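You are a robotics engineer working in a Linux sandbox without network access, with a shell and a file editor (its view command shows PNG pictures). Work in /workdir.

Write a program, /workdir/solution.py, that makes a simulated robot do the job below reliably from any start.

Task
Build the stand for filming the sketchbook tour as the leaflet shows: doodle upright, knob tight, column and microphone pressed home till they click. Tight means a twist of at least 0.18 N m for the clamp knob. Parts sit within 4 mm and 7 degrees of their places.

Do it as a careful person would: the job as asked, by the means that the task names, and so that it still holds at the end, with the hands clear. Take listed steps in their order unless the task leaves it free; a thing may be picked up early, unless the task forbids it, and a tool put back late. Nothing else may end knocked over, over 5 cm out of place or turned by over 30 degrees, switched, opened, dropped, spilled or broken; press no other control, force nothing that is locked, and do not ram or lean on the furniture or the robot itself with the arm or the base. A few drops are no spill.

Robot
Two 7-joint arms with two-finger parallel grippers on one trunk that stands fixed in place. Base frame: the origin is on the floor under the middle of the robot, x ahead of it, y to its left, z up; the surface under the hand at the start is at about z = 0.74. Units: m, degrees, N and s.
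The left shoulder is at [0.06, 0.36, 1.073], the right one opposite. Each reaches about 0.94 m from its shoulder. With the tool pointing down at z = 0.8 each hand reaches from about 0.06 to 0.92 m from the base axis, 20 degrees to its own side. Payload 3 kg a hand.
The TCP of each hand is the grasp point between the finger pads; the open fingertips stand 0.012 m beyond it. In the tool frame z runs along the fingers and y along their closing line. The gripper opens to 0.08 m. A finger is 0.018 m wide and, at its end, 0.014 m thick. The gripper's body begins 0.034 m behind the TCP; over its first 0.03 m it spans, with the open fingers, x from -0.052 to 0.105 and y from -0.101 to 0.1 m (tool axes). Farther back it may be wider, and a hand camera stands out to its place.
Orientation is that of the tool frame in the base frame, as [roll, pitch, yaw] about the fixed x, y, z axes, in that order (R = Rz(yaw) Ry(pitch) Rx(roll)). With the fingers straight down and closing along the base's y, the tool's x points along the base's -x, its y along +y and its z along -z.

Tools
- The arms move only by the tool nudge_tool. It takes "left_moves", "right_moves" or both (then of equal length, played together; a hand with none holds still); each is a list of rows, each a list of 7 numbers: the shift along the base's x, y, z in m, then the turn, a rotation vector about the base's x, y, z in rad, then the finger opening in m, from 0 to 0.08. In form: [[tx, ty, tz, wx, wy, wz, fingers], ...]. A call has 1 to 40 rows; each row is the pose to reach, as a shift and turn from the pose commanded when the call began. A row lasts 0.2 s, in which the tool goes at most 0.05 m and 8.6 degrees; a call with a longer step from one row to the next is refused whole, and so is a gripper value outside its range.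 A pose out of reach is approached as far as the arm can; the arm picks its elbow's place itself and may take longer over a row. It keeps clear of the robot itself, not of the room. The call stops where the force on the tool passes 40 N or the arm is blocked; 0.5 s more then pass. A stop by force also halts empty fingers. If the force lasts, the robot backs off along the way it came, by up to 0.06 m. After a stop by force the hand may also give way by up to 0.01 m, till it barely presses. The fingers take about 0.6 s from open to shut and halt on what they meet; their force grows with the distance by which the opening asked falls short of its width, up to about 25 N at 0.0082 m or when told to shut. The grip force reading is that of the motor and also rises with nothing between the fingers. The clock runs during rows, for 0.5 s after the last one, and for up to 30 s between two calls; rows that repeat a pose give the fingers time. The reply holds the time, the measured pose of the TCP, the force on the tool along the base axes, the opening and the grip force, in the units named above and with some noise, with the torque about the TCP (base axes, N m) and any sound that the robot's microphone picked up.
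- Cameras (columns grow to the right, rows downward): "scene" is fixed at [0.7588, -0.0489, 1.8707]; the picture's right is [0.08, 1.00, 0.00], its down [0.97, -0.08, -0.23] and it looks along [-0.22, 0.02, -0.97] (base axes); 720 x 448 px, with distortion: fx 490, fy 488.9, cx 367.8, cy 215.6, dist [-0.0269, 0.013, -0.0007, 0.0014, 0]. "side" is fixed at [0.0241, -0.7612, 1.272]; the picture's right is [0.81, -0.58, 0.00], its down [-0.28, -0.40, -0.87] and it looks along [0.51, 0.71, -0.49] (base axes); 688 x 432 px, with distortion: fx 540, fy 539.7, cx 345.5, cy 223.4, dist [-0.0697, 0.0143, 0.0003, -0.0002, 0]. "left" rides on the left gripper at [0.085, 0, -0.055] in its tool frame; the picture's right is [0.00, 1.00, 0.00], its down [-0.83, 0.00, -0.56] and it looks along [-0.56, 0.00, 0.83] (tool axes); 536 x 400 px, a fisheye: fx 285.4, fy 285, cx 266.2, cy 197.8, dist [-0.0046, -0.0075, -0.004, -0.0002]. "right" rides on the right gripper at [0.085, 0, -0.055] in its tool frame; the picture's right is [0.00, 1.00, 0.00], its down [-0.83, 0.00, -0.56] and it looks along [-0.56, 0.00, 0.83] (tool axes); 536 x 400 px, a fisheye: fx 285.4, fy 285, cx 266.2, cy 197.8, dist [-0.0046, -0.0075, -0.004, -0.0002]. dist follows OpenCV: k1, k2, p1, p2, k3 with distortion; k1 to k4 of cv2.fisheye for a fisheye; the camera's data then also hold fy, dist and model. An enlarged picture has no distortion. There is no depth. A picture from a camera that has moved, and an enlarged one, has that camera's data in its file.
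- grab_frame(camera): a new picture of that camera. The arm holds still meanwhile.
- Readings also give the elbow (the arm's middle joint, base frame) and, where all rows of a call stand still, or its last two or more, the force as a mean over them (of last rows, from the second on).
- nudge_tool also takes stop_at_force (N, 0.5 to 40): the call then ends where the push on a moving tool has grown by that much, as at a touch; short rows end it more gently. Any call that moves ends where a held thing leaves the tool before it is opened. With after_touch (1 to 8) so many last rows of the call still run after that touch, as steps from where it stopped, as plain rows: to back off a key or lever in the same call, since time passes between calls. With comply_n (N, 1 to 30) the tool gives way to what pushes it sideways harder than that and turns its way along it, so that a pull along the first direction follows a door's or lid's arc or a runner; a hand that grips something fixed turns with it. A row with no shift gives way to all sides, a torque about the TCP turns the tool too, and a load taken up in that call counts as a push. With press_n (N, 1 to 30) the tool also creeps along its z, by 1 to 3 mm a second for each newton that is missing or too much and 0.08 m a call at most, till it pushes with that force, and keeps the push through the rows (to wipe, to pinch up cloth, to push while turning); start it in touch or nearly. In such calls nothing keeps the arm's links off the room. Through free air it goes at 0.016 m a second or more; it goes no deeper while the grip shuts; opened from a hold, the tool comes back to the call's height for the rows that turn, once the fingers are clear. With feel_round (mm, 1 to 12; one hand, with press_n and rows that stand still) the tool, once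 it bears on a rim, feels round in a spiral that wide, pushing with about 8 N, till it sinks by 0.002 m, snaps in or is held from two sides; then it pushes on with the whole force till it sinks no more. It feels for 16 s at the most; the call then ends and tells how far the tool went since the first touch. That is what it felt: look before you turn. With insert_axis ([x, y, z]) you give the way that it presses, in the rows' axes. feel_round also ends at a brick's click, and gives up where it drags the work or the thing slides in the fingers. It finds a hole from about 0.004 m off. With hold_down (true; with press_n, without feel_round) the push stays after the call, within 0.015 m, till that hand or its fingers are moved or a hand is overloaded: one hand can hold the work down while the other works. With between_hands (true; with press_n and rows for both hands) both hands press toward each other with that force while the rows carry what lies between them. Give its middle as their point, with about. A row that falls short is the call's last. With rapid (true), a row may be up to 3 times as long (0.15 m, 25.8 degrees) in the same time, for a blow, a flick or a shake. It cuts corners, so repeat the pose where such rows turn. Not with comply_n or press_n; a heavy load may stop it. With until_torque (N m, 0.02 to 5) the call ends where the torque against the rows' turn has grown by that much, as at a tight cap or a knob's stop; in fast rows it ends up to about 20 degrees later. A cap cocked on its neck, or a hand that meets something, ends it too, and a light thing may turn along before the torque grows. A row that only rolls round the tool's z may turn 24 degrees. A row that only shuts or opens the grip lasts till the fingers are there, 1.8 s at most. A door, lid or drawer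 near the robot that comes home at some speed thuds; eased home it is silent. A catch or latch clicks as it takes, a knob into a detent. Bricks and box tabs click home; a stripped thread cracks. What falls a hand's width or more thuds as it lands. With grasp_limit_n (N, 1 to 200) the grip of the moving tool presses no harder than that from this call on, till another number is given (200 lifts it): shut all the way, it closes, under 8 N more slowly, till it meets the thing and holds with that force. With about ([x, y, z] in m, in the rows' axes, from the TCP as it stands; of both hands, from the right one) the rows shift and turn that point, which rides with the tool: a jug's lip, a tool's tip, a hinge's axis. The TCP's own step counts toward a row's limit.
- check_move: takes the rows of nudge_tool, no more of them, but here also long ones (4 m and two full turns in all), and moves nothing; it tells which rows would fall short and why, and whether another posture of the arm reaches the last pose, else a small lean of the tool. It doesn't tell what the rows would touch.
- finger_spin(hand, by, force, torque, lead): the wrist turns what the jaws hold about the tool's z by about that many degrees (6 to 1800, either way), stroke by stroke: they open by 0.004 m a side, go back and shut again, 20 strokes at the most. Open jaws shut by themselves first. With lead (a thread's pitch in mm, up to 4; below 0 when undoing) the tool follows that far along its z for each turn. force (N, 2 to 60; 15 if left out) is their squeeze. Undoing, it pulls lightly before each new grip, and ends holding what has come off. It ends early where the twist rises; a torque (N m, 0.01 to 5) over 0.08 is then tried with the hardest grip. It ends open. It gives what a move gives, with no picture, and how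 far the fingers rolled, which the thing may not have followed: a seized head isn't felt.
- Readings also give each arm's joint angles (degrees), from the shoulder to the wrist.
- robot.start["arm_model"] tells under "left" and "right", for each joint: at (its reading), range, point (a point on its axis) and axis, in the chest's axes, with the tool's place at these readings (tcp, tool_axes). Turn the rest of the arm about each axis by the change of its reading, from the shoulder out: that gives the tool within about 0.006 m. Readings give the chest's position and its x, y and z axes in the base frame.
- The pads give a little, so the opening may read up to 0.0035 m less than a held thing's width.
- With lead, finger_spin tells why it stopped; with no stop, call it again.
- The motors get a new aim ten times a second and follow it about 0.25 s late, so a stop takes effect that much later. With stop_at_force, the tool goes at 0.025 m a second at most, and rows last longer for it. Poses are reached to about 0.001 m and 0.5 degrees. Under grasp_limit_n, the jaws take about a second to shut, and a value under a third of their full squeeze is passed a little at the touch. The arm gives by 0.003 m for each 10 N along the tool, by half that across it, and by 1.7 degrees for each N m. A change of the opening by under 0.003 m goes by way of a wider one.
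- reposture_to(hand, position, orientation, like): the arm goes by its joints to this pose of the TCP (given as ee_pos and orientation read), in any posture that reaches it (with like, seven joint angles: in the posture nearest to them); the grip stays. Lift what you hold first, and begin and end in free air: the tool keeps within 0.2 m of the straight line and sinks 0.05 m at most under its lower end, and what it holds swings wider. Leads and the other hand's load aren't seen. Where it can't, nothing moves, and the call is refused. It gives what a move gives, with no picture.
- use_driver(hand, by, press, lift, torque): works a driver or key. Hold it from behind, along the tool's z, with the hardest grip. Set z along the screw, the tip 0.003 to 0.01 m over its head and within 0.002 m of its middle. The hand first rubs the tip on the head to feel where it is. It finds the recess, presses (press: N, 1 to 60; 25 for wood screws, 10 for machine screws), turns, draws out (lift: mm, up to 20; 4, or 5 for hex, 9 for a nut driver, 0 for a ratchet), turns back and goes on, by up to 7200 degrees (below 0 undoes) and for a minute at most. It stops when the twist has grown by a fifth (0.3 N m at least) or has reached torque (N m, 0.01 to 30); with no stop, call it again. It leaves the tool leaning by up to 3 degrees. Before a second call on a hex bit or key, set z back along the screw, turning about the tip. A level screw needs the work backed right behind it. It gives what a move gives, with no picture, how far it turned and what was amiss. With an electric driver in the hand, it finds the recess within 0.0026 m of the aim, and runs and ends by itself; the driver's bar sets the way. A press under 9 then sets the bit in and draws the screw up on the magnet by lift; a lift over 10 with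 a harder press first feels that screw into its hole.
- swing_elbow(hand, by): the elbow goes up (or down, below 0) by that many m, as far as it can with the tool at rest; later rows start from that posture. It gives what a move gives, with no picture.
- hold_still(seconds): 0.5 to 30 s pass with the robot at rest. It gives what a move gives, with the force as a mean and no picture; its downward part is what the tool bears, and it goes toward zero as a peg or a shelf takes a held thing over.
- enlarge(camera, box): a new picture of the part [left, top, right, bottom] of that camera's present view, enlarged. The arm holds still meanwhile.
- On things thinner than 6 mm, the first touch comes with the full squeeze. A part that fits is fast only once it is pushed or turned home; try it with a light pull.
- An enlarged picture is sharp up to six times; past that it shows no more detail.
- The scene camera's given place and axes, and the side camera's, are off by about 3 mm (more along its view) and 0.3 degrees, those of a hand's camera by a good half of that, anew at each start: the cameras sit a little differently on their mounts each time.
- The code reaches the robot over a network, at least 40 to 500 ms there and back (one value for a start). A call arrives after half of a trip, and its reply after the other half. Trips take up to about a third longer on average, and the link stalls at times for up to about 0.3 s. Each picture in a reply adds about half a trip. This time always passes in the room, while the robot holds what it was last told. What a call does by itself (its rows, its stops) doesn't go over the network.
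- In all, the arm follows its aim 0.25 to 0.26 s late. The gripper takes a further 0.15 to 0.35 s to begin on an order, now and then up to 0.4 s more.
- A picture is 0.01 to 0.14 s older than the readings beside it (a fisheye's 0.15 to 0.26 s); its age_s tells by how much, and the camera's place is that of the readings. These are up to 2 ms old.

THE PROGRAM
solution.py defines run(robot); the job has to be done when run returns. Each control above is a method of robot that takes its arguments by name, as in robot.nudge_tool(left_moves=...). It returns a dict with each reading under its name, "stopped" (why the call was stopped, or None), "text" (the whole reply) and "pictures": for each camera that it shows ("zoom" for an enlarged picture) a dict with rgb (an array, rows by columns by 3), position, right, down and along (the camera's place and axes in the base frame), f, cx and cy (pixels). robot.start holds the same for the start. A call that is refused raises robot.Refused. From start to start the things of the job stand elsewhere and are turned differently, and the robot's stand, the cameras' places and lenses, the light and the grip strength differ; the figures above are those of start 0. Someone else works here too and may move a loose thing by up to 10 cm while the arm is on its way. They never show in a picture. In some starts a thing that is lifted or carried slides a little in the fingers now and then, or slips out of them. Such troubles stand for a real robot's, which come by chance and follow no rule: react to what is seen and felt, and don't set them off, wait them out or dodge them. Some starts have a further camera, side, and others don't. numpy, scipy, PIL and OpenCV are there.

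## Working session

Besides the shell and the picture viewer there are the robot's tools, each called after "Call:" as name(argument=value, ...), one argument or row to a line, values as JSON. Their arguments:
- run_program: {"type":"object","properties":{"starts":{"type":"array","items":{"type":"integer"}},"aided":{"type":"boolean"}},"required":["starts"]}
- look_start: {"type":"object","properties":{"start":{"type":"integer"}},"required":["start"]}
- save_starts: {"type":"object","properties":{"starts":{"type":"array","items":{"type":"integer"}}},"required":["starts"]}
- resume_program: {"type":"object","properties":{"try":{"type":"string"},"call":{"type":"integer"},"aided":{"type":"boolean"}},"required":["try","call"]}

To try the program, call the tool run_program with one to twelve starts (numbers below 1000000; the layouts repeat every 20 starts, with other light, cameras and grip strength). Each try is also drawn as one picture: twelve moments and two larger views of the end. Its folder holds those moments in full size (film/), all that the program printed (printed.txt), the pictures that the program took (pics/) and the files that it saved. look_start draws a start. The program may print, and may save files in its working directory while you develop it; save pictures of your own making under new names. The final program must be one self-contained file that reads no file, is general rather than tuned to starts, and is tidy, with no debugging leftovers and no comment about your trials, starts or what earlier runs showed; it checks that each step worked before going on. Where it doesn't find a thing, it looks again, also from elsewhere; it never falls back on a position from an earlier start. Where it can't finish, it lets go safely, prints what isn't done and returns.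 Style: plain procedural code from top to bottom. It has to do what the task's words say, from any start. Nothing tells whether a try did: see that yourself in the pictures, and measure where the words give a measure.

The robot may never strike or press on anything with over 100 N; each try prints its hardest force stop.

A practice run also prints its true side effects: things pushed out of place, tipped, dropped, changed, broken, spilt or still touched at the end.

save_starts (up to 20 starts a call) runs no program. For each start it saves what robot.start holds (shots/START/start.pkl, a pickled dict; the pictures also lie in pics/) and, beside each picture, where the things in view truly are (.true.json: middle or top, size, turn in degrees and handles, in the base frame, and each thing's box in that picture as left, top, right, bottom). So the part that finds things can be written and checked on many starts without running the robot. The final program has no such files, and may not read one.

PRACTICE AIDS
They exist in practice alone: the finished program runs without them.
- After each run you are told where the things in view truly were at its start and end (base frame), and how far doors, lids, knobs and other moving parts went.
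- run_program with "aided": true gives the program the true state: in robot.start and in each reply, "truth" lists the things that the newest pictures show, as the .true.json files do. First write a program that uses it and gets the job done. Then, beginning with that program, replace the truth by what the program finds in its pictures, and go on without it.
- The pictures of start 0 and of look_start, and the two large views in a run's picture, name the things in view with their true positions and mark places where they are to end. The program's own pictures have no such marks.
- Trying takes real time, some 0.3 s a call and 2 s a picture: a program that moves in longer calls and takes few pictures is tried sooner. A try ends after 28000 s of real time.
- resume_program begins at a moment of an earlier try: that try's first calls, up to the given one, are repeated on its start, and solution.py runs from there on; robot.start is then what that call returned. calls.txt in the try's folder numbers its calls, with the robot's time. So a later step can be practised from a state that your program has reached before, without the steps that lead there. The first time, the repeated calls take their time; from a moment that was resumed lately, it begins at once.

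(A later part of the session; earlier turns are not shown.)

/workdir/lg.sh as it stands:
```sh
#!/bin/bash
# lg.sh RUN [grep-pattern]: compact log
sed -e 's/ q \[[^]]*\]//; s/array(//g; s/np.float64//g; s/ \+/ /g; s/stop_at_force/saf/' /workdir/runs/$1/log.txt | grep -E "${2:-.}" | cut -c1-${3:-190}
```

```bash
cd /workdir && cat dev/p4_find.py
```

```text
# ---------------------------------------------------------------- finding things

CAMERA = pose((0.085, 0, -0.055)) @ pose(turn=(0, -34.16, 0)) @ pose(turn=(0, 0, 90))
BASE_BLUE = np.array([94.0, 125.0, 136.0])
TABLE_AREA = (0.24, -0.72), (0.98, 0.56)
PARTS = ['battery', 'rest', 'book', 'column', 'long spacer', 'ring light', 'short spacer', 'arm', 'knob',
         'microphone', 'camera']
SURE = 0.35
RAISED = {'book': 11 * MM, 'column': 7 * MM}
AROUND = np.vstack([np.eye(3), -np.eye(3)])


def middle_of(name, T):
    return carry(T, MODELS[name]['middle'])


def outline_points(name, T, margin=0.0):
    points = carry(T, MODELS[name]['shell'][::20])
    return points + margin * unit(points - points.mean(0))


def level_at(job, points):
    """Height of the surface under some points."""
    level = np.full(np.shape(points)[:-1], job.table)
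    for name, top in [('left board', 6), ('right board', 6), ('base', 14.3)]:
        if name in job.where:
            inside = (abs(carry(inverse(job.where[name]), points)[..., :2]) < MODELS[name]['half'][:2]).all(-1)
            level = np.where(inside, job.table + top * MM, level)
    return level


def blockers(job):
    found = [(MODELS[name], T) for name, T in job.where.items() if 'board' not in name]
    if job.held:
        found.append((MODELS[job.held.name], tool(job, job.held.hand) @ job.held.grip))
    return found


def hand_view(job, hand, points):
    """An enlarged picture of some points from a hand's camera."""
    lens = job.robot.start['pictures'][hand]
    height, width = lens['rgb'].shape[:2]
    local = carry(inverse(tool(job, hand) @ CAMERA), points)
    angle = np.minimum(np.arctan2(np.linalg.norm(local[:, :2], axis=1), local[:, 2]), 0.8)
    pixels = [lens['cx'], lens['cy']] + lens['f'] * angle[:, None] * unit(local[:, :2])
    half = np.clip(np.ptp(pixels, axis=0).max() / 2 + 14, 50, 170)
    middle = np.clip((pixels.min(0) + pixels.max(0)) / 2, half, [width - 1 - half, height - 1 - half])
    picture = call(job, 'enlarge', camera=hand, box=[int(n) for n in (*(middle - half), *(middle + half))])
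    view = make_view(picture['pictures']['zoom'], hand, job.gain[hand])
    view['T'] = view['T'] @ job.mount[hand]
    view['blockers'] = blockers(job) + [(gripper_model(job.readings[hand + '_opening']), tool(job, hand))]
    return view


def scene_view(job):
    """The whole picture of the scene camera, put together from enlarged parts, with both hands out of the way."""
    for hand in HANDS:
        park(job, hand)
    height, width = job.robot.start['pictures']['scene']['rgb'].shape[:2]
    tiles = []
    for row in range(3):
        for column in range(3):
            left, top = column * (width - 12) // 3, row * (height - 8) // 3
            box = [left, top, left + (width - 12) // 3 + 12, top + (height - 8) // 3 + 8]
            tiles.append(call(job, 'enlarge', camera='scene', box=box)['pictures']['zoom'])
    picture = stitch(tiles)
    view = make_view(picture, 'scene', table_gain(make_view(picture, 'scene'), job.table))
    view['T'] = view['T'] @ job.mount['scene']
    view['blockers'] = [(MODELS[name], job.where[name]) for name in job.fitted[1:]]
    return view


def aim(point, reach, yaw, pitch):
    """The tool pose whose camera looks at a point from so far; at pitch -34 it looks straight down."""
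    T = pose(turn=(0, 0, yaw)) @ pose(turn=(0, -pitch, 0)) @ DOWN
    return shifted(T, point - carry(T @ CAMERA, (0, 0, reach)))


def view_from(job, hand, poses, points):
    """A view of some points from the first of the tool poses that is clear and in reach, or None."""
    things = obstacles(job)
    for T in poses:
        if hand_gap(job, T, WIDE, things) > 20 * MM and arm_fits(job, hand, T, things):
            job.opening[hand] = WIDE
            travel(job, hand, T)
            return hand_view(job, hand, points)
    return None


def views_round(job, hand, points, reach, sides):
    """Views of some points from several sides (yaw, pitch), as far as the arm gets there."""
    side, middle = HANDS[hand], (points.min(0) + points.max(0)) / 2
    for yaw, pitch in sides:
        poses = [aim(middle, reach + further, side * yaw * share, pitch + more)
                 for more in (0, 10, 20) for share in (1, 0.6) for further in (0, 0.04, 0.1)]
        view = view_from(job, hand, poses, points)
        if view:
            yield view


def calibrate(job, hand):
    """Learns from views of the base how a hand's camera sits on its mount and how it tints."""
    model, base = MODELS['base'], job.where['base']
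    views = list(views_round(job, hand, outline_points('base', base), 0.24, [(30, -30), (-60, -10), (0, 5), (65, -12)]))
    if len(views) > 2:
        skin, colours, _ = visible_skin(views[0], model, base)
        gain = BASE_BLUE / np.median(sample(views[0]['rgb'], project(views[0], skin[colours == 'blue'])), axis=0)
        views = [dict(view, rgb=view['rgb'] * np.float32(gain), slopes={}) for view in views]
        T, mount = fit_with_camera(views, model, base, (20, 20, 10, 0.1, 0.1, 5))
        if min(agreement([dict(view, T=view['T'] @ mount)], model, T) for view in views) > 0.55:
            job.where['base'], job.table = T, T[2, 3]
            job.mount[hand], job.gain[hand] = job.mount[hand] @ mount, job.gain[hand] * gain
            return
    raise Setback('the %s camera does not make out the base' % hand)


def overlaps(job, name, T):
    """Whether a thing in this pose would be inside one that is already known."""
    mine = carry(T, MODELS[name]['shell'][::5])[:, :2]
    for other, place in job.where.items():
        if other != name and other in PARTS:
            theirs = cKDTree(carry(place, MODELS[other]['shell'])[:, :2])
            if np.mean(theirs.query(mine, distance_upper_bound=3 * MM)[0] < 1) > 0.45:
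                return True
    return False


def find_clutter(job, view):
    """Points round any large coloured heap, such as a cloth, that belongs to no known thing."""
    rgb, shown, grid = floor_plan(view, (0.2, -0.95), (1.1, 0.7), job.table + 0.03, 5 * MM)
    heap = np.uint8(shown & (likeness(tones(rgb) * [1, 1, 0] + [0, 0, 4.5], 'yellow') > 0.2))
    heap = cv2.morphologyEx(cv2.morphologyEx(heap, cv2.MORPH_CLOSE, np.ones((3, 3))), cv2.MORPH_OPEN, np.ones((9, 9)))
    depth = cv2.distanceTransform(heap, cv2.DIST_L2, 3) * 5 * MM
    job.clutter = grid[depth > 0] + np.minimum(2.5 * depth[depth > 0], 0.085)[:, None] * UP


def spot(job, view, name, area=TABLE_AREA, least=0.2):
    """Looks for a thing in the scene camera's view and notes where it seems to be. Tells whether it was seen."""
    level = job.table + (2 * MM + RAISED.get(name, 0) if name in PARTS else 0)
    for score, T in sightings(view, name, ways_to_lie(name, name in job.last_seen), *area, level, 7):
        if score > least and not (name in PARTS and overlaps(job, name, T)):
            job.where[name] = T
            return True
    return False


def survey(job):
    """Finds the base, calibrates the cameras on it, and finds everything else in the scene camera's picture."""
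    view = scene_view(job)
    if not spot(job, view, 'base', least=0.1):
        raise Setback('the base is not to be seen')
    seen = job.where['base']
    x, y = seen[:2, 3]
    areas = {'leaflet': ((x + 0.17, y - 0.3), (x + 0.45, y + 0.3)),
             'left board': ((x - 0.2, y + 0.2), (x + 0.2, y + 0.45)),
             'right board': ((x - 0.2, y - 0.45), (x + 0.2, y - 0.2))}
    find_clutter(job, view)
    spot(job, view, 'leaflet', areas['leaflet'], 0)
    for hand in HANDS:
        calibrate(job, hand)
    seen = fit([view], MODELS['base'], seen, (20, 20, 1, 0.02, 0.02, 1), (3, 3, 2, 2, 1.5, 1.5))
    correction = inverse(view['T']) @ job.where['base'] @ inverse(seen) @ view['T']
    job.mount['scene'], view['T'] = job.mount['scene'] @ correction, view['T'] @ correction
    for name, area in areas.items():
        spot(job, view, name, area, 0)
    for name in sorted(PARTS, key=lambda name: name == 'long spacer'):
        spot(job, view, name)
    feet = [carry(T, MODELS[name]['shell']) for name, T in job.where.items() if name != 'leaflet']
    job.table_top = cv2.convexHull(np.float32(np.concatenate(feet)[:, :2]))


def move_stand(job, T):
    """Notes that the base, with all that is on it, stands in another pose."""
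    change = T @ inverse(job.where['base'])
    for name in job.fitted:
        job.where[name] = change @ job.where[name]


def take_stock(job):
    """Looks from above for things that are no longer where they were."""
    view = scene_view(job)
    find_clutter(job, view)
    base = job.where['base']
    score = agreement([view], MODELS['base'], base, 1.5 * MM)
    if score < 0.4 and spot(job, view, 'base', (base[:2, 3] - 0.13, base[:2, 3] + 0.13), score + 0.1):
        found, job.where['base'] = job.where['base'], base
        move_stand(job, found)
    for name in PARTS:
        if name not in job.fitted:
            score = 0
            if name in job.where:
                score = best_fit([view], name, [job.where[name]], (2, 2, 1, 1, 1, 2), (2, 1.5))[0]
            if score < SURE:
                spot(job, view, name, least=max(0.2, score + 0.15))


def best_fit(views, name, starts, spread, reaches=(8, 6, 5, 4, 3, 2, 1.5, 1, 0.7, 0.5), axes=np.eye(3)):
    """Score and pose of the best fit from several starts."""
    fits = [fit(views, MODELS[name], start, spread, reaches, axes) for start in starts]
    return max(((agreement(views, MODELS[name], T), T) for T in fits), key=lambda entry: entry[0])


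def jostled(name, T, steps, axes=np.eye(3)):
    """T after each of some shifts and turns (three mm, three degrees) along and about the axes."""
    about = middle_of(name, T)
    return [nudged(T, np.concatenate([axes @ step[:3] * MM, axes @ np.radians(step[3:])]), about) for step in steps]


def doodle_upright(views, T):
    """The book's pose, or that half a turn on: the one with the blue sky toward +x and the sand toward -x."""
    sky = np.array([(x, y, 6.5) for x in np.linspace(12, 19, 6) for y in np.linspace(-26, 26, 20)]) * MM
    blueness = 0
    for view in views:
        tone = [tones(sample(view['rgb'], project(view, carry(T, sky * [side, 1, 1])))) for side in (1, -1)]
        blueness += np.median(tone[0][:, 1] - tone[0][:, 0]) - np.median(tone[1][:, 1] - tone[1][:, 0])
    return T if blueness > 0 else T @ pose(turn=(0, 0, 180))


def accept(job, views, name, T):
    """Notes a part's pose if every view bears it out. Tells whether they do."""
    if min(agreement([view], MODELS[name], T) for view in views) < SURE:
        return False
    job.where[name] = doodle_upright(views, T) if name == 'book' else T
    return True


def recognise(job, views, name):
    """Fits a part that lies about where it is thought to be. Tells whether it is there."""
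    T, spread = job.where[name], (10, 10, 5, 8, 8, 20)
    best = best_fit(views, name, jostled(name, T, [(0, 0, dz, 0, 0, 0) for dz in (0, -4, 5, 11)]), spread)
    if best[0] < 0.65:
        tilts = [(0, 0, 6, a, b, 0) for a, b in [(14, 0), (-14, 0), (0, 14), (0, -14)]]
        starts = [start for T in (T, best[1]) for start in jostled(name, T, tilts, T[:3, :3])]
        best = max(best, best_fit(views, name, starts, spread), key=lambda entry: entry[0])
    return accept(job, views, name, best[1])


def look_round(job, name, place):
    """Searches for a part round a place with a hand's camera. Tells whether it was found."""
    place = np.array([*place[:2], level_at(job, place)])
    for hand in sorted(HANDS, key=lambda hand: -HANDS[hand] * place[1]):
        views, found = [], []
        for view in views_round(job, hand, place + 0.13 * AROUND * [1, 1, 0], 0.2, [(0, -25), (-60, 0), (60, 0)]):
            views.append(view)
            if len(views) == 1:
                lies = ways_to_lie(name, name in job.last_seen)
                found = sightings(view, name, lies, place[:2] - 0.11, place[:2] + 0.11, place[2], 8)
                found = [T for score, T in found if score > 0.12 and not overlaps(job, name, T)]
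                if not found:
                    return False
                continue
            starts = [start for T in found for start in jostled(name, T, [(0, 0, dz, 0, 0, 0) for dz in (0, 9)])]
            if accept(job, [views[0], view], name, best_fit([views[0], view], name, starts, (10, 10, 8, 12, 12, 20))[1]):
                return True
        if views:
            return False
    return False


def find_again(job, name):
    """Searches for a part where it seems to be, where it was lost, and then all over the table."""
    places = [middle_of(name, job.where.pop(name))] if name in job.where else []
    places += [job.last_seen[name]] if name in job.last_seen else []
    grid = [np.array([x, y, job.table]) for x in (0.38, 0.56, 0.74) for y in np.arange(-0.62, 0.5, 0.18)]
    first = places[-1] if places else job.where['base'][:3, 3]
    for place in places + sorted(grid, key=lambda place: np.linalg.norm(place[:2] - first[:2])):
        if look_round(job, name, place):
            return
    raise Setback('the %s is nowhere to be seen' % name)


def refresh_neighbours(job, view, name):
    """Refits the things round a part, so that the fingers can be kept off them."""
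    middle = middle_of(name, job.where[name])
    for other, T in job.where.items():
        near = np.linalg.norm(outline_points(other, T) - middle, axis=1).min() < MODELS[name]['radius'] + 0.05
        if near and other != name and other not in job.fitted:
            spread = (4, 4, 0.1, 0.05, 0.05, 2) if other not in PARTS else (4, 4, 3, 2, 2, 8)
            score, found = best_fit([view], other, [T], spread)
            if score > SURE and alike(other, found, T, 20 * MM, 15):
                job.where[other] = found


def check_grip(job):
    """Measures how the held part sits in the fingers, where it may have slid."""
    held = job.held
    now = tool(job, held.hand)
    view = hand_view(job, held.hand, outline_points(held.name, now @ held.grip, 6 * MM))
    spread, axes = (3, 0.3, 3, 0.4, 5, 0.4), now[:3, :3]
    score, found = best_fit([view], held.name, [now @ held.grip], spread, (3, 2, 1.5, 1, 0.7, 0.5, 0.5), axes)
    if score < 0.65:
        slides = [(x, 0, z, 0, turn, 0) for x, z in [(0, 0), (6, 0), (-6, 0), (0, 6)] for turn in (0, 12, -12)]
        starts = [now @ pose(np.array(step[:3]) * MM, step[3:]) @ held.grip for step in slides]
        other_score, other = best_fit([view], held.name, starts, spread, axes=axes)
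        if other_score > score + 0.05:
            score, found = other_score, other
    if score < SURE:
        raise Setback('the %s is not to be made out in the fingers' % held.name)
    held.grip = inverse(now) @ found
```

```bash
cd /workdir && cat dev/p5_plan.py; cat dev/refit.py
```

```text
# ---------------------------------------------------------------- choosing how to hold a part

# What a part sits on, its place there (mm), and the height above its place at which it meets the stand (mm).
SEATS = {
    'battery': ('base', (55.2, -62.1, 14.3), 7.5),
    'rest': ('base', (-30, 0, 14.3), 8),
    'book': ('rest', (0, 0, 17.2), 3.5),
    'column': ('base', (70.7, 0, 17.4), 26.3),
    'long spacer': ('column', (0, 0, 30.2), 149.1),
    'ring light': ('column', (0, 0, 90.2), 89.1),
    'short spacer': ('column', (0, 0, 112.2), 67.1),
    'arm': ('column', (0, 0, 147.2), 32.1),
    'knob': ('column', (0, 0, 169.2), 10.1),
    'microphone': ('arm', (-48, 0, 9.7), 6.6),
    'camera': ('arm', (-100, 0, -6), 16),
}
SLEEVES = ('long spacer', 'ring light', 'short spacer', 'arm')

# Middle of a hold (mm), direction in which the fingers close (degrees from x), width (mm),
# how far the TCP may stay short of the middle (mm, the first is best), and what speaks against the hold.
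HOLDS = {
    'battery': [((x, 0, 10), 90, 30, (11.5, 14), abs(x) / 12) for x in (0, 12, 20)] + [((0, 0, 10), 0, 64, (11.5, 14), 2)],
    'rest': [((0, y, 4), 0, 58, (10, 12, 15), y / 10) for y in (0, 14)] + [((0, 35.7, 14), 0, 58.4, (4, 9), 2.5)],
    'book': [((0, y, 1), 0, 49, (5.5, 8.8, 12), abs(y) / 10) for y in (0, 12, -12)],
    'column': [((0, 0, z), 90, 16, (3, 6, 8), abs(z - 90) / 25) for z in (90, 105, 75, 115, 60, 150, 156)],
    'long spacer': [((0, 0, z), 90, 26, (0, 4, 8), 0.3 * k) for k, z in enumerate((50, 55, 40, 30))],
    'ring light': [((x, 0, 5.5), 90, 16, (8.5, 11), 0.3 * k) for k, x in enumerate((-38, -28))]
    + [((-100 + 42 * np.cos(a), 42 * np.sin(a), 7.4), np.degrees(a), 16, (6.5, 9), 2.5)
       for a in np.radians([45, -45, 90, -90])],
    'short spacer': [((0, 0, z), 90, 26, (0, 4, 8), 0.3 * k) for k, z in enumerate((30, 25, 17.5))],
    'arm': [((x, 0, 4.8), 90, 21.6, (9.2, 11.5), 0.5 * k) for k, x in enumerate((-50, -34, -62, -26))]
    + [((-100, 0, 2.5), 90, 65.6, (11.3,), 3)],
    'knob': [((0, 0, 11), 90, 31, (3.7, 6.5), 0)],
    'microphone': [((0, 0, 28.5), 90, 21.2, (3.7, 7), 0)],
    'camera': [((0, 0, 24), 90, 56, (6, 10), 0), ((0, 0, 24), 0, 40, (6, 10), 0.5)],
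}


def seat(job, name):
    parent, place, _ = SEATS[name]
    return job.where[parent] @ pose(np.array(place) * MM)


def equals(name, T):
    """The poses that are as good as T; the book has a way up."""
    return [T] if name == 'book' else twins(name, T)


def grips(name):
    """All ways to hold a part: what speaks against each, the tool's pose in the part's frame, and the width."""
    found = []
    for middle, across, width, shorts, cost in HOLDS[name]:
        site = pose(np.array(middle) * MM, (0, 0, across - 90))
        for pitch in [quarter + more for quarter in range(0, 360, 90) for more in (-30, -15, -7.5, 0, 7.5, 15, 30, 45)]:
            for flip in (0, 180):
                T = site @ pose(turn=(0, pitch, 0)) @ DOWN @ pose(turn=(0, 0, flip))
                collar_hidden = name in ('ring light', 'arm') and inverse(T)[0, 3] < 0
                found += [(cost + 0.8 * k + (pitch % 90 != 0) + 4 * collar_hidden, backed(T, short * MM), width * MM)
                          for k, short in enumerate(shorts)]
    return [np.array(column) for column in zip(*found)]


def strain(hand, poses, steepest):
    """How awkward each of many tool poses is for an arm."""
    lean = np.degrees(np.arccos(np.clip(-poses[..., 2, 2], -1, 1)))
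    wrist = poses[..., :2, 3] - 0.207 * poses[..., :2, 2] - (0.06, 0.36 * HANDS[hand])
    yaw = np.arctan2(-poses[..., 1, 0] - poses[..., 0, 1], poses[..., 1, 1] - poses[..., 0, 0])
    twist = (np.degrees(yaw - np.arctan2(wrist[..., 1], wrist[..., 0])) + 40 * HANDS[hand] + 180) % 360 - 180
    reach = np.linalg.norm(wrist, axis=-1)
    cost = (lean / 32) ** 2 + (twist / 140) ** 4 + (twist / 200) ** 2 + (reach / 0.76) ** 6
    return np.where((lean < steepest) & (reach < 0.81), cost, np.inf)


def fall_for(name, hold):
    """How far over its place a sleeve has to be let go, for the hand to stay clear of the column."""
    middles, halves = gripper_boxes(0.04)
    lines = [(0, 0, 179.3), (3, 0, 179.3), (-3, 0, 179.3), (8, 8, 168), (8, -8, 168), (-8, 8, 168), (-8, -8, 168)]
    depths = np.arange(0, 90, 1.5)
    points = (np.array(lines)[:, None] - depths[:, None] * UP - SEATS[name][1]) * MM
    inside = (abs(carry(inverse(hold), points)[:, :, None] - middles[:6]) < halves[:6] + 1.2 * MM).all(3).any((0, 2))
    return (depths[inside].max() + 1.5) * MM if inside.any() else 0.0


def crowding(job, poses, opening, exact, rough):
    """What speaks against some tool poses for their nearness to things; infinite if one would touch."""
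    boxes, least = gripper_boxes(opening), 12 * MM
    for T in poses:
        least = min(least, box_gap(job, T, *boxes, rough, False, 12 * MM))
        if least < 2 * MM or box_gap(job, T, *boxes, exact, True, 2 * MM) < 0.9 * MM:
            return np.inf
    return (12 - least / MM) ** 2 / 25


def rate_pick(job, hand, T, width, exact, rough):
    """The cost of taking a part with this tool pose, and the opening for it."""
    for extra, room in [(0, 14 * MM), (1, 8 * MM)]:
        opening = min(WIDE, width + room)
        cost = crowding(job, [backed(T, by) for by in (0, 0.02, 0.045, HOVER)], opening, exact, rough)
        if cost < np.inf and all(arm_fits(job, hand, backed(T, by), rough) for by in (0, HOVER)):
            return cost + extra + 3 * job.shunned.count(sign_of(hand, T)), opening
    return np.inf, None


def rate_place(job, hand, T, width, exact, rough, rise):
    """The cost of letting go of a part with this tool pose, coming from so far above."""
    stops = [T, shifted(T, rise * UP), backed(T, 0.02), backed(T, 0.04)]
    cost = crowding(job, stops, min(WIDE, width + 7 * MM), exact, rough)
    if cost < np.inf and all(arm_fits(job, hand, stop, rough) for stop in stops[:2]):
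        return cost + 3 * job.shunned.count(sign_of(hand, T)), None
    return np.inf, None


def cheapest(costs, rate, bound):
    """Cost, number and detail of the best option under a bound, rating no more of them than needed."""
    best = np.inf, None, None
    for k in np.argsort(costs):
        if costs[k] >= min(bound, best[0]):
            break
        extra, detail = rate(k)
        if costs[k] + extra < min(bound, best[0]):
            best = costs[k] + extra, k, detail
    return best


def rolled(poses, degrees):
    """Tool poses tipped about the TCP, so that one finger stands higher than the other."""
    out = poses.copy()
    axes = unit(np.cross(poses[..., :3, 1], UP)).reshape(-1, 3)
    turns = Rotation.from_rotvec(axes * np.radians(degrees)).as_matrix().reshape(poses.shape[:-2] + (3, 3))
    out[..., :3, :3] = turns @ poses[..., :3, :3]
    return out


def surroundings(job, name, poses):
    """Points on the well known and on the roughly known things near some poses of a part."""
    known = [other for other in job.where if other in job.fitted or 'board' in other]
    clouds = [np.concatenate([carry(job.where[other], MODELS[other]['shell']) for other in known]),
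              obstacles(job, known + [name])]
    tree = cKDTree(np.array(poses)[:, :2, 3])
    return [points[tree.query(points[:, :2])[0] < reach] for points, reach in zip(clouds, (0.33, 0.5))]


def plan_move(job, name, goals, onto_stand, like=None):
    """The easiest hand and grip that take a part from where it lies to one of some poses, or None.

    With like, only that plan's hand and grips that are turned about as its are weighed."""
    start = job.where[name]
    exact, rough = surroundings(job, name, [start])
    at_pick = np.concatenate([exact, carry(start, MODELS[name]['shell'])]), rough
    at_place = surroundings(job, name, goals)
    costs, holds, widths = grips(name)
    ends = np.array([T for goal in goals for T in equals(name, goal)])
    picks, places = np.array(equals(name, start)) @ holds[:, None], ends @ holds[:, None]
    rolls = np.array([0, 8, -8, 15, -15] if name == 'column' else [0, 7, -7])
    roll_costs = np.repeat(abs(rolls) / 5, picks.shape[1])
    picks = np.concatenate([rolled(picks, roll) for roll in rolls], axis=1)
    if like:
        roll_costs = np.where(np.einsum('ijkl,kl->ij', picks[..., :3, :3], like.pick[:3, :3]) > 2.8, roll_costs, np.inf)
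    falls = np.zeros(places.shape[:2])
    if onto_stand and name in SLEEVES:
        for k, twin in np.argwhere((places[..., 2, 2] < 0.05) & np.isfinite(roll_costs + costs[:, None]).any(1)[:, None]):
            same = np.flatnonzero(ends[:twin, 2, 2] * ends[twin, 2, 2] > 0)
            falls[k, twin] = falls[k, same[0]] if len(same) else fall_for(name, inverse(goals[0]) @ places[k, twin])
    places[..., 2, 3] += falls
    rise = (SEATS[name][2] + 15) * MM if onto_stand else 0.03
    choices = []
    for hand in [like.hand] if like else HANDS:
        pick_costs = strain(hand, picks, 92) + roll_costs
        place_costs = strain(hand, places, 3 if onto_stand and name == 'knob' else 92) + falls / (5 * MM)
        least = costs + pick_costs.min(1) + place_costs.min(1)
        choices += [(least[k], k, hand, pick_costs[k], place_costs[k]) for k in np.flatnonzero(least < np.inf)]
    best, bound = None, 22
    for least, k, hand, pick_costs, place_costs in sorted(choices, key=lambda choice: choice[0]):
        if least >= bound:
            break
        place_cost, j, _ = cheapest(
            place_costs, lambda j: rate_place(job, hand, places[k, j], widths[k], *at_place, rise - falls[k, j]),
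            bound - costs[k] - pick_costs.min())
        pick_cost, i, opening = cheapest(
            pick_costs, lambda i: rate_pick(job, hand, picks[k, i], widths[k], *at_pick), bound - costs[k] - place_cost)
        if pick_cost < np.inf:
            bound = costs[k] + pick_cost + place_cost
            goal = goals[j * len(goals) // len(ends)]
            best = SimpleNamespace(name=name, hand=hand, grip=inverse(ends[j] @ holds[k]) @ goal, width=widths[k],
                                   pick=picks[k, i], opening=opening, goal=goal, onto_stand=onto_stand,
                                   fall=falls[k, j], cost=bound)
    return best


def sign_of(hand, T):
    """A coarse name for a tool pose, by which one that failed is known again."""
    return hand, *np.rint(T[:3, 3] / 0.02), *np.rint(2 * T[:3, 0])


def free_places(job, name, turn):
    """Poses in which a part that is turned so could rest with room round it, the best for each of some yaws."""
    things = obstacles(job, [name])
    stand = job.where['base'][:3, 3]
    spots = np.array([(x, y, 0) for x in np.arange(0.36, 0.72, 0.02) for y in np.arange(-0.6, 0.55, 0.02)
                      if cv2.pointPolygonTest(job.table_top, (x, y), True) > 0.03])
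    spots[:, 2] = level_at(job, spots)
    trees = {z: cKDTree(things[things[:, 2] > z + 2 * MM, :2]) for z in set(spots[:, 2])}
    places = []
    for yaw in range(0, 360 if any(turn) else PERIOD[name] or 1, 45):
        T = pose(turn=(0, 0, yaw)) @ resting(name, turn)
        feet = spots[:, None] + carry(T, MODELS[name]['shell'][::1 + len(MODELS[name]['shell']) // 60])
        room = np.zeros(len(spots))
        for z, tree in trees.items():
            room[spots[:, 2] == z] = tree.query(feet[spots[:, 2] == z, :, :2], distance_upper_bound=0.2)[0].min(1)
        room *= (level_at(job, feet) == spots[:, 2:]).all(1) & (spots[:, 2] < job.table + 0.01)
        away = np.linalg.norm(spots[:, :2] - stand[:2], axis=1)
        merit = np.minimum(room, 0.07) - 0.15 * abs(spots[:, 0] - 0.5) - 0.05 * abs(away - 0.3)
        if room.max() > 12 * MM:
            places.append(shifted(T, spots[np.argmax(np.where(room > 12 * MM, merit, -1))]))
    return places


def turns_to_rest_in(name):
    return TUMBLES[name] if name == 'column' else [(0, 0, 0)] + TUMBLES[name]


def plan_fitting(job, name):
    """The next move of a part: to its place, or where that is hard, to a spot from which it is easier."""
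    best = plan_move(job, name, [seat(job, name)], True)
    bound = best.cost - 4 if best else np.inf
    for turn in turns_to_rest_in(name):
        places = free_places(job, name, turn) if bound > 5 else []
        first = plan_move(job, name, places, False) if places else None
        if first:
            then = plan_move(SimpleNamespace(**{**vars(job), 'where': {**job.where, name: first.goal}}),
                             name, [seat(job, name)], True)
            cost = 0.5 * first.cost + (then.cost if then else 30 - 20 * first.goal[2, 2])
            if cost < bound:
                best, bound = first, cost
        if best and not any(turn):
            break
    if best is None:
        raise Setback('no grip takes the %s toward its place' % name)
    return best
exec(open('/workdir/dev/off.py').read())
cv2.setNumThreads(1)
np.set_printoptions(suppress=True,precision=2,linewidth=200)
def load(run,n):
    v=pickle.load(open(f'/workdir/runs/{run}/v/{n:03d}.pkl','rb'))
    v['rgb']=cv2.imdecode(v['rgb'],1).astype(np.float32)*np.float32(v['gain'])
    v['leeway']=2.5;v['named']=v['blockers'];v['blockers']=[(MODELS[k],T) for k,T in v['named']]+gripper_blockers(v)
    return v
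def gripper_blockers(v):
    return [(gripper_model(v['opening']),v['tool'])] if 'gripper_model' in globals() else [(build_model([finger(s,v['opening']) for s in (1,-1)],20),v['tool'])]
def loadfit(path):
    f=pickle.load(open(path,'rb'));run=path.split('/')[-3];f['V']=[load(run,n) for n in f['views']];return f
_V={}
def old_views(key):
    if not _V:
        V=pickle.load(open('/workdir/runs/004_start0/views.pkl','rb'));_V['V']=V;_V['m']={}
        for h in ('left','right'):
            W=[make_view(x[3],h) for x in V if x[0]=='base' and x[1]==h]
            B,_V['m'][h]=fit_with_camera(W,MODELS['base'],true_pose(0,'base',MODELS),(20,20,10,.1,.1,5))
    out=[]
    for x in _V['V']:
        if x[0] in key:
            v=make_view(x[3],x[1]);v['T']=v['T']@_V['m'][x[1]];out.append(v)
    return out
def refit(name,mk,D,groups,stiff={},reaches=(2,2,1.5,1.5,1,1,1,.7,.7,.7,.5,.5)):
    D=dict(D);D0=dict(D)
    def make(d): return mk(SimpleNamespace(**d))
    def verts(d): return np.concatenate([r.reshape(-1,3) for c,r in make(d)])
    def jac(m):
        V0=verts(D);ends=[]
        for p,t in zip(m['points'],unit(m['tangents'])):
            q=V0-p;s=q@t;off=np.linalg.norm(q-s[:,None]*t,axis=1)
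            a=np.argmin(np.where((off<1e-7)&(s<0),-s,9));b=np.argmin(np.where((off<1e-7)&(s>0),s,9));ends.append((a,b,-s[a]/(s[b]-s[a])))
        a,b,w=np.array(ends).T;a=a.astype(int);b=b.astype(int);J=[]
        for k in D:
            dv=(verts({**D,k:D[k]+1e-3})-V0)/1e-6;J.append(dv[a]*(1-w[:,None])+dv[b]*w[:,None])
        return np.array(J)
    G=[[[dict(v,blockers=[b for b in v['blockers'] if b[0] is not MODELS[name]]) for v in V],T,T.copy(),sp] for V,T,sp in groups]
    for reach in reaches:
        m=build_model(make(D),1.0);J=jac(m);n=len(D);pr=np.array([stiff.get(k,0.3) for k in D]);H=np.diag(pr);g=pr*np.array([D0[k]-D[k] for k in D])*MM;rs=[]
        for e in G:
            e[1]=fit(e[0],m,e[1],(3,3,3,2,2,2),(reach,)*2) if reach>9 else e[1]
            ab=carry(e[1],m['middle']);K=np.diag((MM/(np.array(e[3])*([MM]*3+[np.pi/180]*3)))**2)
            AA=K.copy();Ar=K@np.concatenate([carry(e[2],m['middle'])-ab,turn_between(e[1],e[2])]);AF=np.zeros((6,n));FF=np.zeros((n,n));Fr=np.zeros(n)
            for w in e[0]:
                A,r,wt,idx=edge_equations(w,m,e[1],reach*MM,ab)
                if not len(r): continue
                wt=wt/(1+(r/(reach*MM*.4))**2);rs.append(np.sqrt((wt*r*r).sum()/wt.sum())/MM)
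                F=np.einsum('pij,ij->ip',J[:,idx],A[:,:3]@e[1][:3,:3])
                AA+=A.T@(A*wt[:,None]);Ar+=A.T@(wt*r);AF+=A.T@(F*wt[:,None]);FF+=F.T@(F*wt[:,None]);Fr+=F.T@(wt*r)
            H+=FF-AF.T@np.linalg.solve(AA,AF);g+=Fr-AF.T@np.linalg.solve(AA,Ar);e[4:]=[(AA,Ar,AF,ab)]
        x=np.linalg.solve(H,g)
        for e in G:
            AA,Ar,AF,ab=e[4];e[1]=nudged(e[1],np.linalg.solve(AA,Ar-AF@x),ab)
        for i,k in enumerate(D): D[k]+=x[i]/MM
    m=build_model(make(D))
    print(name,'rms %.3f'%np.mean(rs),{k:round(float(v),2) for k,v in D.items()})
    for e in G: print('  moved',(e[1][:3,3]-e[2][:3,3])/MM,np.degrees(turn_between(e[2],e[1])),'z %.1f'%(e[1][2,3]/MM),'score',np.array([agreement([v],m,e[1]) for v in e[0]]))
    return m,G
```

```bash
cd /workdir && ./lg.sh 010_start1 '.' 200 | sed -n 1,130p | grep -v '^sight'
```

```text
 #1 t1.4 nudge l 4 [ 434.4 -21.3 1101.1 0.1 -0. -0. ] F [0.5, 0.1, -0.6] o 0.08 
 #3 t5.8 nudge l 19 [ 268.1 622. 1099.3 29.8 -0.1 0. ] F [-0.9, -0.2, 0.1] o 0.08 
 #4 t7.3 nudge r 5 [ 371.5 -534.1 1098.7 0. -0. -0. ] F [-0.7, 0.1, 0.0] o 0.0799 
 #6 t9.3 nudge r 7 [ 270.4 -619.6 1099.7 -29.8 0.1 0. ] F [-0.2, 0.1, -0.6] o 0.0799 
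 #17 t20.9 nudge l 22 [587. -84.6 904.6 30.2 -14.9 25.9] F [-0.3, 0.0, 0.7] o 0.08 
 #20 t25.3 nudge l 19 [548.1 -80.9 905.7 -60. 8.9 5. ] F [-1.1, -0.6, 0.3] o 0.08 
 #23 t28.5 nudge l 12 [497.7 -99.9 895. 0.1 -0.3 -5. ] F [0.4, 0.8, 0.4] o 0.08 
 #26 t31.8 nudge l 13 [ 551.4 -117.4 907.1 64.9 -10.6 5. ] F [0.4, -1.2, -0.1] o 0.08 
 #29 t37.7 nudge l 23 [ 269.1 620.9 1102.8 29.9 0.1 0.5] F [-0.6, 0.6, -0.8] o 0.08 
 #31 t42.0 nudge r 18 [ 589.3 -116.1 911.9 -30.4 14.8 26. ] F [-0.4, -0.7, 0.6] o 0.0799 
 #34 t46.5 nudge r 19 [ 543.7 -117.4 911.4 60. -8.3 5.2] F [0.1, 1.1, -0.4] o 0.0799 
 #37 t49.6 nudge r 12 [499.1 -99.4 902.6 0.2 0. -4.8] F [-0.2, -0.1, 1.0] o 0.0799 
 #40 t52.9 nudge r 13 [551.8 -83.8 911.6 -65.1 10.7 5.3] F [0.4, 0.5, 0.9] o 0.0799 
survey {'left': [-0.3, -0.1, -1.8], 'right': [0.5, 1.4, -0.9], 'scene': [0.6, 17.8, -5.3]} {'left': [1.72, 1.6 , 1.53]), 'right': [1.43, 1.41, 1.38])} cpu 223
===== battery at call 41 cpu 223
plan battery ('right', 'stand', 'cost 0.5', 'tcp', [ 0. , 0. , 21.5]), 'pick', [137., -2., 2.]), 'place', [-0., 0., 0.]), 'fall', (0.0)) 0.1s
 #43 t88.6 nudge r 25 [450. -15.8 880.4 97.7 0.3 2.8] F [-1.2, -0.5, 0.7] o 0.0799 
 #44 t90.8 nudge r 8 [426.4 1.5 870.4 136.4 -1.7 2.1] F [-0.4, -0.4, -0.8] o 0.0799 
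fit recognise battery v [45] x4 score 0.90 moved [ 2.49 -1.44 -2.96] [ 1.15 -2.32 -0.17] err [ 1.3 -0.2 1.4] 0.2s
fit refresh_neighbours camera v [45] x1 score 0.87 moved [ 1.93 -1.77 -0.7 ] [ 0.32 -0.21 0.15] err [ 0.6 -0.9 2.5] 0.0s
plan battery ('right', 'stand', 'cost 0.5', 'tcp', [ 0. , -0. , 21.5]), 'pick', [136., -1., -0.]), 'place', [-0., 0., 0.]), 'fall', (0.0)) 0.1s
 #47 t92.8 nudge r 5 [370.4 -63.2 838.2 136.3 -0.8 -0.2] F [-0.3, -0.2, 0.2] o 0.044 
fit recognise battery v [45, 48] x4 score 0.91 moved [-0.57 -0.06 -0.68] [ 1.97 -0.32 -0.52] err [ 0.7 -0.2 0.7] 0.2s
plan battery ('right', 'stand', 'cost 0.5', 'tcp', [ 0. , -0. , 21.5]), 'pick', [136., 1., -1.]), 'place', [-0., 0., 0.]), 'fall', (0.0)) 0.0s
 #49 t94.3 nudge r 3 [370.5 -63.1 838.2 136.3 -0.8 -0.2] F [-0.5, -0.3, 0.2] o 0.044 
 #50 t96.5 nudge r 8 {'saf': 6, 'comply_n': 30} [368.2 -64.4 812.6 136.3 1.1 -0.8] F [-0.9, -0.5, -0.2] o 0.044 
 #51 t99.8 nudge r 14 {'saf': 6, 'comply_n': 30} [368.4 -63.9 762.5 135.9 1.2 -0.3] F [0.4, 0.4, 0.5] o 0.044 
fit pick_up battery v [52] x1 score 0.88 moved [-0.42 0.11 -0.04] [-0.04 0.21 -0.04] err [ 0.3 -0.1 0.7] 0.0s
 #53 t101.5 nudge r 3 [368.5 -64. 762.5 135.5 1.2 -0.3] F [0.2, -0.7, 0.3] o 0.0294 
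 #54 t104.6 nudge r 13 {'saf': 12, 'comply_n': 30} [368.6 -64.1 806.8 135.5 1.2 -0.3] F [-0.1, 0.7, -0.4] o 0.0294 
 #56 t110.5 nudge r 26 [ 618.8 -161.5 798.5 0.4 0. 0. ] F [0.0, -0.9, -1.5] o 0.0294 
fit check_grip battery v [57] x1 score 0.77 moved [-1.32 0.29 -0.6 ] [-0.01 -0.1 0.16] err [ 0.1 -0.2 1.6] 0.0s
fit refit_parent base v [58] x1 score 0.63 moved [0.43 0.62 0.06] [-0.02 -0.03 -0.15] err [1.4 0.9 0.9] 0.1s
 #59 t112.3 nudge r 4 {'saf': 6, 'comply_n': 30} [ 614.9 -161.8 787.7 -0.5 0.2 0.3] F [-0.8, 0.3, -0.4] o 0.0294 
 over [-0.2 0. 11.6] [ 0.1 0. -0.4]
 #60 t114.1 nudge r 8 {'saf': 7, 'comply_n': 30} [ 614.4 -161.6 779. -0.4 0.1 -0. ] F [-0.8, -0.5, 1.6] o 0.0294 {'stopped': "stopped in row 7 (right hand): touch on the row's line, as far along as th
 over [-0.6 0.2 2.9] [ 0. -0.3 -0.3]
 #61 t115.2 nudge r 4 {'saf': 7, 'comply_n': 30} [ 614.3 -161.6 778.8 -0.4 -0.1 -0.3] F [-0.3, -0.9, 0.3] o 0.0294 {'stopped': "stopped in row 3 (right hand): touch on the row's line, as far along as 
 over [-0.6 0.1 2.7] [-0.2 -0.6 -0.3]
 #62 t120.8 nudge r 10 {'press_n': 10, 'insert_axis': [0, 0, -1], 'feel_round': 3} [ 613.2 -162.8 778.7 0.5 0.5 -0.6] F [-0.2, 0.7, -0.2] o 0.0294 {'stopped': 'stopped in row 10 (right hand): it sank 
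 over [-1.6 -0.9 2.6] [ 0.5 -0.9 0.6]
 #63 t122.0 nudge r 4 {'saf': 7, 'comply_n': 30} [ 613.3 -162.7 778.7 0.5 0.5 -0.6] F [-0.2, 0.4, 0.3] o 0.0294 {'stopped': "stopped in row 4 (right hand): touch on the row's line, as far along as the
 over [-1.5 -0.8 2.6] [ 0.5 -0.9 0.6]
 #64 t123.9 nudge r 6 {'saf': 12, 'comply_n': 30} [ 613.2 -162.9 798.3 0.5 0.5 -0.6] F [0.6, 0.1, -0.2] o 0.0294 
 #66 t125.1 nudge r 3 [ 615.3 -161.3 799.1 0. -0.1 0.4] F [-0.1, 0.6, -1.2] o 0.0294 
fit check_grip battery v [67] x1 score 0.80 moved [ 0.2 -0.05 -0.53] [-0.01 -1.13 -0. ] err [ 0.3 -0.1 1.7] 0.0s
fit refit_parent base v [68] x1 score 0.61 moved [-0.19 -0.28 0.12] [-0.05 -0.05 0.12] err [1.2 0.6 1.1] 0.1s
 #69 t126.8 nudge r 4 {'saf': 6, 'comply_n': 30} [ 615. -162.2 786.9 0. -0.2 1.2] F [0.5, 0.6, -0.2] o 0.0294 
 #70 t127.7 nudge r 2 {'saf': 6, 'comply_n': 30} [ 615.2 -162.2 787.7 -0.1 0. 1.6] F [-0.6, 0.8, -1.0] o 0.0294 
 over [-0.3 -0.3 11.9] [-0. 0.2 -0.1]
 #71 t129.3 nudge r 8 {'saf': 7, 'comply_n': 30} [ 615. -161.9 780. 0. -0. 1.6] F [-0.9, -0.7, 0.3] o 0.0294 {'stopped': "stopped in row 6 (right hand): touch on the row's line, as far along as the to
 over [-0.5 -0. 4.2] [-0. 0.2 -0. ]
 #72 t130.5 nudge r 5 {'saf': 7, 'comply_n': 30} [ 614.9 -161.8 779.8 0. -0.1 1.2] F [-0.3, 0.0, 0.3] o 0.0294 {'stopped': "stopped in row 3 (right hand): touch on the row's line, as far along as the 
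 over [-0.5 0. 4. ] [-0.1 -0.2 -0. ]
 #73 t147.4 nudge r 10 {'press_n': 10, 'insert_axis': [0, 0, -1], 'feel_round': 3} [ 611.4 -164.1 778.5 -0.8 -0.8 0. ] F [0.1, -4.8, 3.9] o 0.0294 {'the right tool went since the first touch': [-0.003
 over [-3.5 -2.5 2.7] [-0.8 -1.4 -0.8]
 #74 t148.6 nudge r 4 {'saf': 7, 'comply_n': 30} [ 611.4 -164.1 778.5 -0.8 -0.7 -0.1] F [0.1, -0.9, 1.1] o 0.0294 {'stopped': "stopped in row 3 (right hand): touch on the row's line, as far along as t
 over [-3.5 -2.5 2.7] [-0.7 -1.5 -0.8]
 #75 t150.3 nudge r 6 {'saf': 12, 'comply_n': 30} [ 611.8 -163.8 798.4 -0.8 -0.7 0. ] F [0.0, 0.2, -0.3] o 0.0294 
 #77 t151.5 nudge r 3 [ 614.4 -161.8 798.1 -0.2 0. 1.1] F [0.1, -0.3, -0.3] o 0.0294 
fit check_grip battery v [78] x1 score 0.71 moved [ 0.05 0.18 -0.5 ] [ 0.02 -2.58 0.19] err [ 0.3 -0.4 2.2] 0.0s
fit refit_parent base v [79] x1 score 0.63 moved [-2.5 -1.64 0.09] [-0.02 -0.04 -0.3 ] err [0.7 1. 1.2] 0.1s
 #80 t153.2 nudge r 4 {'saf': 6, 'comply_n': 30} [ 613.5 -164.1 787.1 0.1 0.1 3.9] F [-0.2, 1.0, -1.1] o 0.0294 
 over [ 0.4 -0.1 11.6] [ 0.1 -0. 0.2]
 #81 t154.3 nudge r 8 {'saf': 7, 'comply_n': 30} [ 613.2 -164.2 785.9 -0. 0.1 3.7] F [0.3, -0.1, 0.2] o 0.0294 {'stopped': "stopped in row 3 (right hand): touch on the row's line, as far along as the 
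 over [ 0.2 -0.2 10.4] [ 0.1 -0.2 0.1]
 #82 t155.4 nudge r 8 {'saf': 7, 'comply_n': 30} [ 613. -164.3 785.3 -0.3 0. 3.5] F [-0.7, 0.0, 0.7] o 0.0294 {'stopped': "stopped in row 3 (right hand): touch on the row's line, as far along as the t
 over [ 0.1 -0.3 9.8] [-0. -0.4 -0.2]
 #83 t156.6 nudge r 7 {'saf': 7, 'comply_n': 30} [ 612.4 -164.6 784.4 -0.4 -0.1 3.3] F [-0.9, -0.6, -0.8] o 0.0294 {'stopped': "stopped in row 3 (right hand): touch on the row's line, as far along as 
 over [-0.5 -0.7 8.9] [-0.1 -0.6 -0.3]
 #84 t158.1 nudge r 7 {'saf': 7, 'comply_n': 30} [ 612.2 -164.5 780. -0.6 -0.3 2.8] F [-0.7, -1.1, 0.8] o 0.0294 {'stopped': "stopped in row 6 (right hand): touch on the row's line, as far along as th
 over [-0.5 -0.7 4.5] [-0.3 -1.1 -0.5]
 #85 t159.2 nudge r 5 {'saf': 7, 'comply_n': 30} [ 612.1 -164.4 779.8 -0.7 -0.4 2.5] F [-1.1, -0.3, 1.6] o 0.0294 {'stopped': "stopped in row 3 (right hand): touch on the row's line, as far along as t
 over [-0.5 -0.6 4.3] [-0.4 -1.4 -0.6]
 #86 t170.6 nudge r 10 {'press_n': 10, 'insert_axis': [0, 0, -1], 'feel_round': 3} [ 608.8 -166.1 778.6 -1.1 0. 0.1] F [0.5, 0.1, 0.4] o 0.0294 {'stopped': 'stopped in row 10 (right hand): it sank and
 over [-2.9 -2.2 3.2] [-0. -3.8 -1. ]
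 #87 t171.8 nudge r 4 {'saf': 7, 'comply_n': 30} [ 608.9 -166. 778.4 -1.1 -0.1 0.4] F [-0.2, 0.2, 0.4] o 0.0294 {'stopped': "stopped in row 4 (right hand): touch on the row's line, as far along as the
 over [-2.9 -2.1 3. ] [-0.1 -3.5 -1. ]
SETBACK the battery does not go home
 #88 t173.5 nudge r 6 {'saf': 12, 'comply_n': 30} [ 608.7 -166.1 797.9 -1.1 0. 0.3] F [0.3, 0.3, -0.4] o 0.0294 
 #90 t177.3 nudge r 14 [ 579.9 -401.3 798.1 0.1 -0.3 3.8] F [-0.1, 0.2, -1.1] o 0.0294 
fit check_grip battery v [91] x1 score 0.83 moved [-0.72 -0.22 0.66] [-0.03 3.04 -0.09] err [-0. -0.1 1.5] 0.0s
 #92 t178.8 nudge r 4 {'saf': 6, 'comply_n': 30} [ 578.7 -400.2 788.1 0.6 0.2 0.7] F [-0.6, 0.1, -0.9] o 0.0294 
 #93 t181.7 nudge r 14 {'saf': 3, 'comply_n': 30} [ 578.5 -399.9 768.4 0.1 0.1 0.7] F [0.1, -0.1, 0.3] o 0.0294 {'stopped': "stopped in row 12 (right hand): touch on the row's line, as far along as th
 #94 t183.2 nudge r 3 [ 578.5 -400. 768.4 0.2 0.1 0.7] F [-0.6, -0.5, -0.4] o 0.0372 
 #95 t186.2 nudge r 12 {'saf': 6, 'comply_n': 30} [ 579.5 -400.6 808.2 0.2 0.1 0.7] F [-0.4, -0.3, -0.3] o 0.0372 
 #96 t189.9 nudge r 16 {'saf': 8, 'comply_n': 30} [ 579.5 -400.4 868.4 0.2 0.2 0.7] F [0.2, -0.4, -0.5] o 0.0372 
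 #98 t193.3 nudge r 14 [ 269.1 -617.3 1100.6 -30.1 -0.1 -0. ] F [0.2, 0.6, 0.1] o 0.0372 
fit take_stock battery v [None] x1 score 0.82 moved [-0.71 -1.51 0.39] [ 0.22 -0.06 -0.08] err [-0.6 -1.2 2.2] 0.0s
fit take_stock rest v [None] x1 score 0.58 moved [-0.11 0.03 0.08] [ 0.01 0.36 -0.02] err [ 0.5 -1.8 -2.8] 0.0s
fit take_stock book v [None] x1 score 0.65 moved [ 0.06 -0.07 -0.21] [-0.05 -0.25 0.03] err [-1. -2. -1.5] 0.0s
fit take_stock column v [None] x1 score 0.70 moved [ 0.25 0.12 -0.54] [ 0.09 -0.1 0.02] err [ 1.9 1.2 -2.4] 0.0s
fit take_stock long spacer v [None] x1 score 0.67 moved [-0.05 0.05 0.13] [-0.01 -0.04 -0.08] err [ 0.1 -1.6 3.6] 0.0s
fit take_stock ring light v [None] x1 score 0.74 moved [-0.09 -0.07 0.26] [-0.2 -0.2 -0.02] err [ 0.8 2.1 -1.8] 0.0s
fit take_stock short spacer v [None] x1 score 0.75 moved [-0.02 0.03 0.07] [-0.03 -0.04 0.1 ] err [ 0.5 -2.7 2.8] 0.0s
fit take_stock arm v [None] x1 score 0.66 moved [ 0.02 -0.02 0.29] [-0.14 0.09 0.08] err [-0.2 0.1 4.3] 0.0s
fit take_stock knob v [None] x1 score 0.66 moved [ 0.05 -0.03 -0.03] [0.15 0.39 0.27] err [ 1.1 -3.8 -2.9] 0.0s
fit take_stock microphone v [None] x1 score 0.77 moved [ 0. 0.01 -0.04] [-0.11 -0.18 -0.03] err [-1.3 0.4 2.9] 0.0s
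fit take_stock camera v [None] x1 score 0.78 moved [-1.58 1.47 -0.33] [-0.5 -0.45 -0.16] err [-1. 0.5 2.2] 0.0s
 #109 t198.4 nudge r 14 [ 603. -404.6 858.5 0. 0. 25.3] F [1.1, -0.7, 0.0] o 0.08 
 #112 t203.3 nudge r 14 [ 567. -420.1 856.5 59.9 0. 0. ] F [-0.2, -0.3, 0.1] o 0.08 
fit look_round battery v [110, 113] x12 score 0.87 moved [-0.15 -0.25 -0.14] [-2.01 0.24 0.01] err [0.3 0.2 0.4] 0.9s
plan battery ('right', 'stand', 'cost 0.5', 'tcp', [ 0. , 0. , 21.5]), 'pick', [ 0., -2., 0.]), 'place', [-0., -0., 0.]), 'fall', (0.0)) 0.1s
 #115 t207.2 nudge r 11 [ 580.3 -475.5 880.7 0.1 -2.2 0.2] F [-0.3, -0.6, -0.6] o 0.08 
fit recognise battery v [116] x4 score 0.83 moved [-0.88 0.02 1.15] [ 1.86 -0.42 0.02] err [-0.6 0.2 1.5] 0.2s
fit refresh_neighbours right board v [116] x1 score 0.83 moved [-0.49 -1.54 -0. ] [-0. 0.01 0.03] err 0.1s
fit refresh_neighbours rest v [116] x1 score 0.55 moved [-0.75 1.66 0.07] [ 4.97 -0.46 0.2 ] err [-0.2 -0.1 -2.8] 0.0s
fit refresh_neighbours arm v [116] x1 score 0.68 moved [ 0.9 0.94 -2.59] [0.43 1.79 0.96] err [0.7 1.1 1.4] 0.1s
plan battery ('right', 'stand', 'cost 0.5', 'tcp', [ 0. , 0. , 21.5]), 'pick', [ 0., -0., -0.]), 'place', [-0., -0., 0.]), 'fall', (0.0)) 0.0s
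 #118 t209.2 nudge r 5 [ 580.5 -402.2 843.1 0.3 -0.2 -0.4] F [0.2, -0.3, -0.6] o 0.0441 
fit recognise battery v [116, 119] x4 score 0.86 moved [ 0.08 0.1 -0.31] [ 0.37 -0.05 -0.02] err [-0.5 0.3 1.2] 0.3s
plan battery ('right', 'stand', 'cost 0.5', 'tcp', [ 0. , 0. , 21.5]), 'pick', [ 0., 0., -0.]), 'place', [-0., -0., 0.]), 'fall', (0.0)) 0.1s
 #120 t210.8 nudge r 3 [ 580.5 -402.3 843.2 0.3 -0.2 -0.4] F [0.2, 1.0, -1.1] o 0.0441 
```

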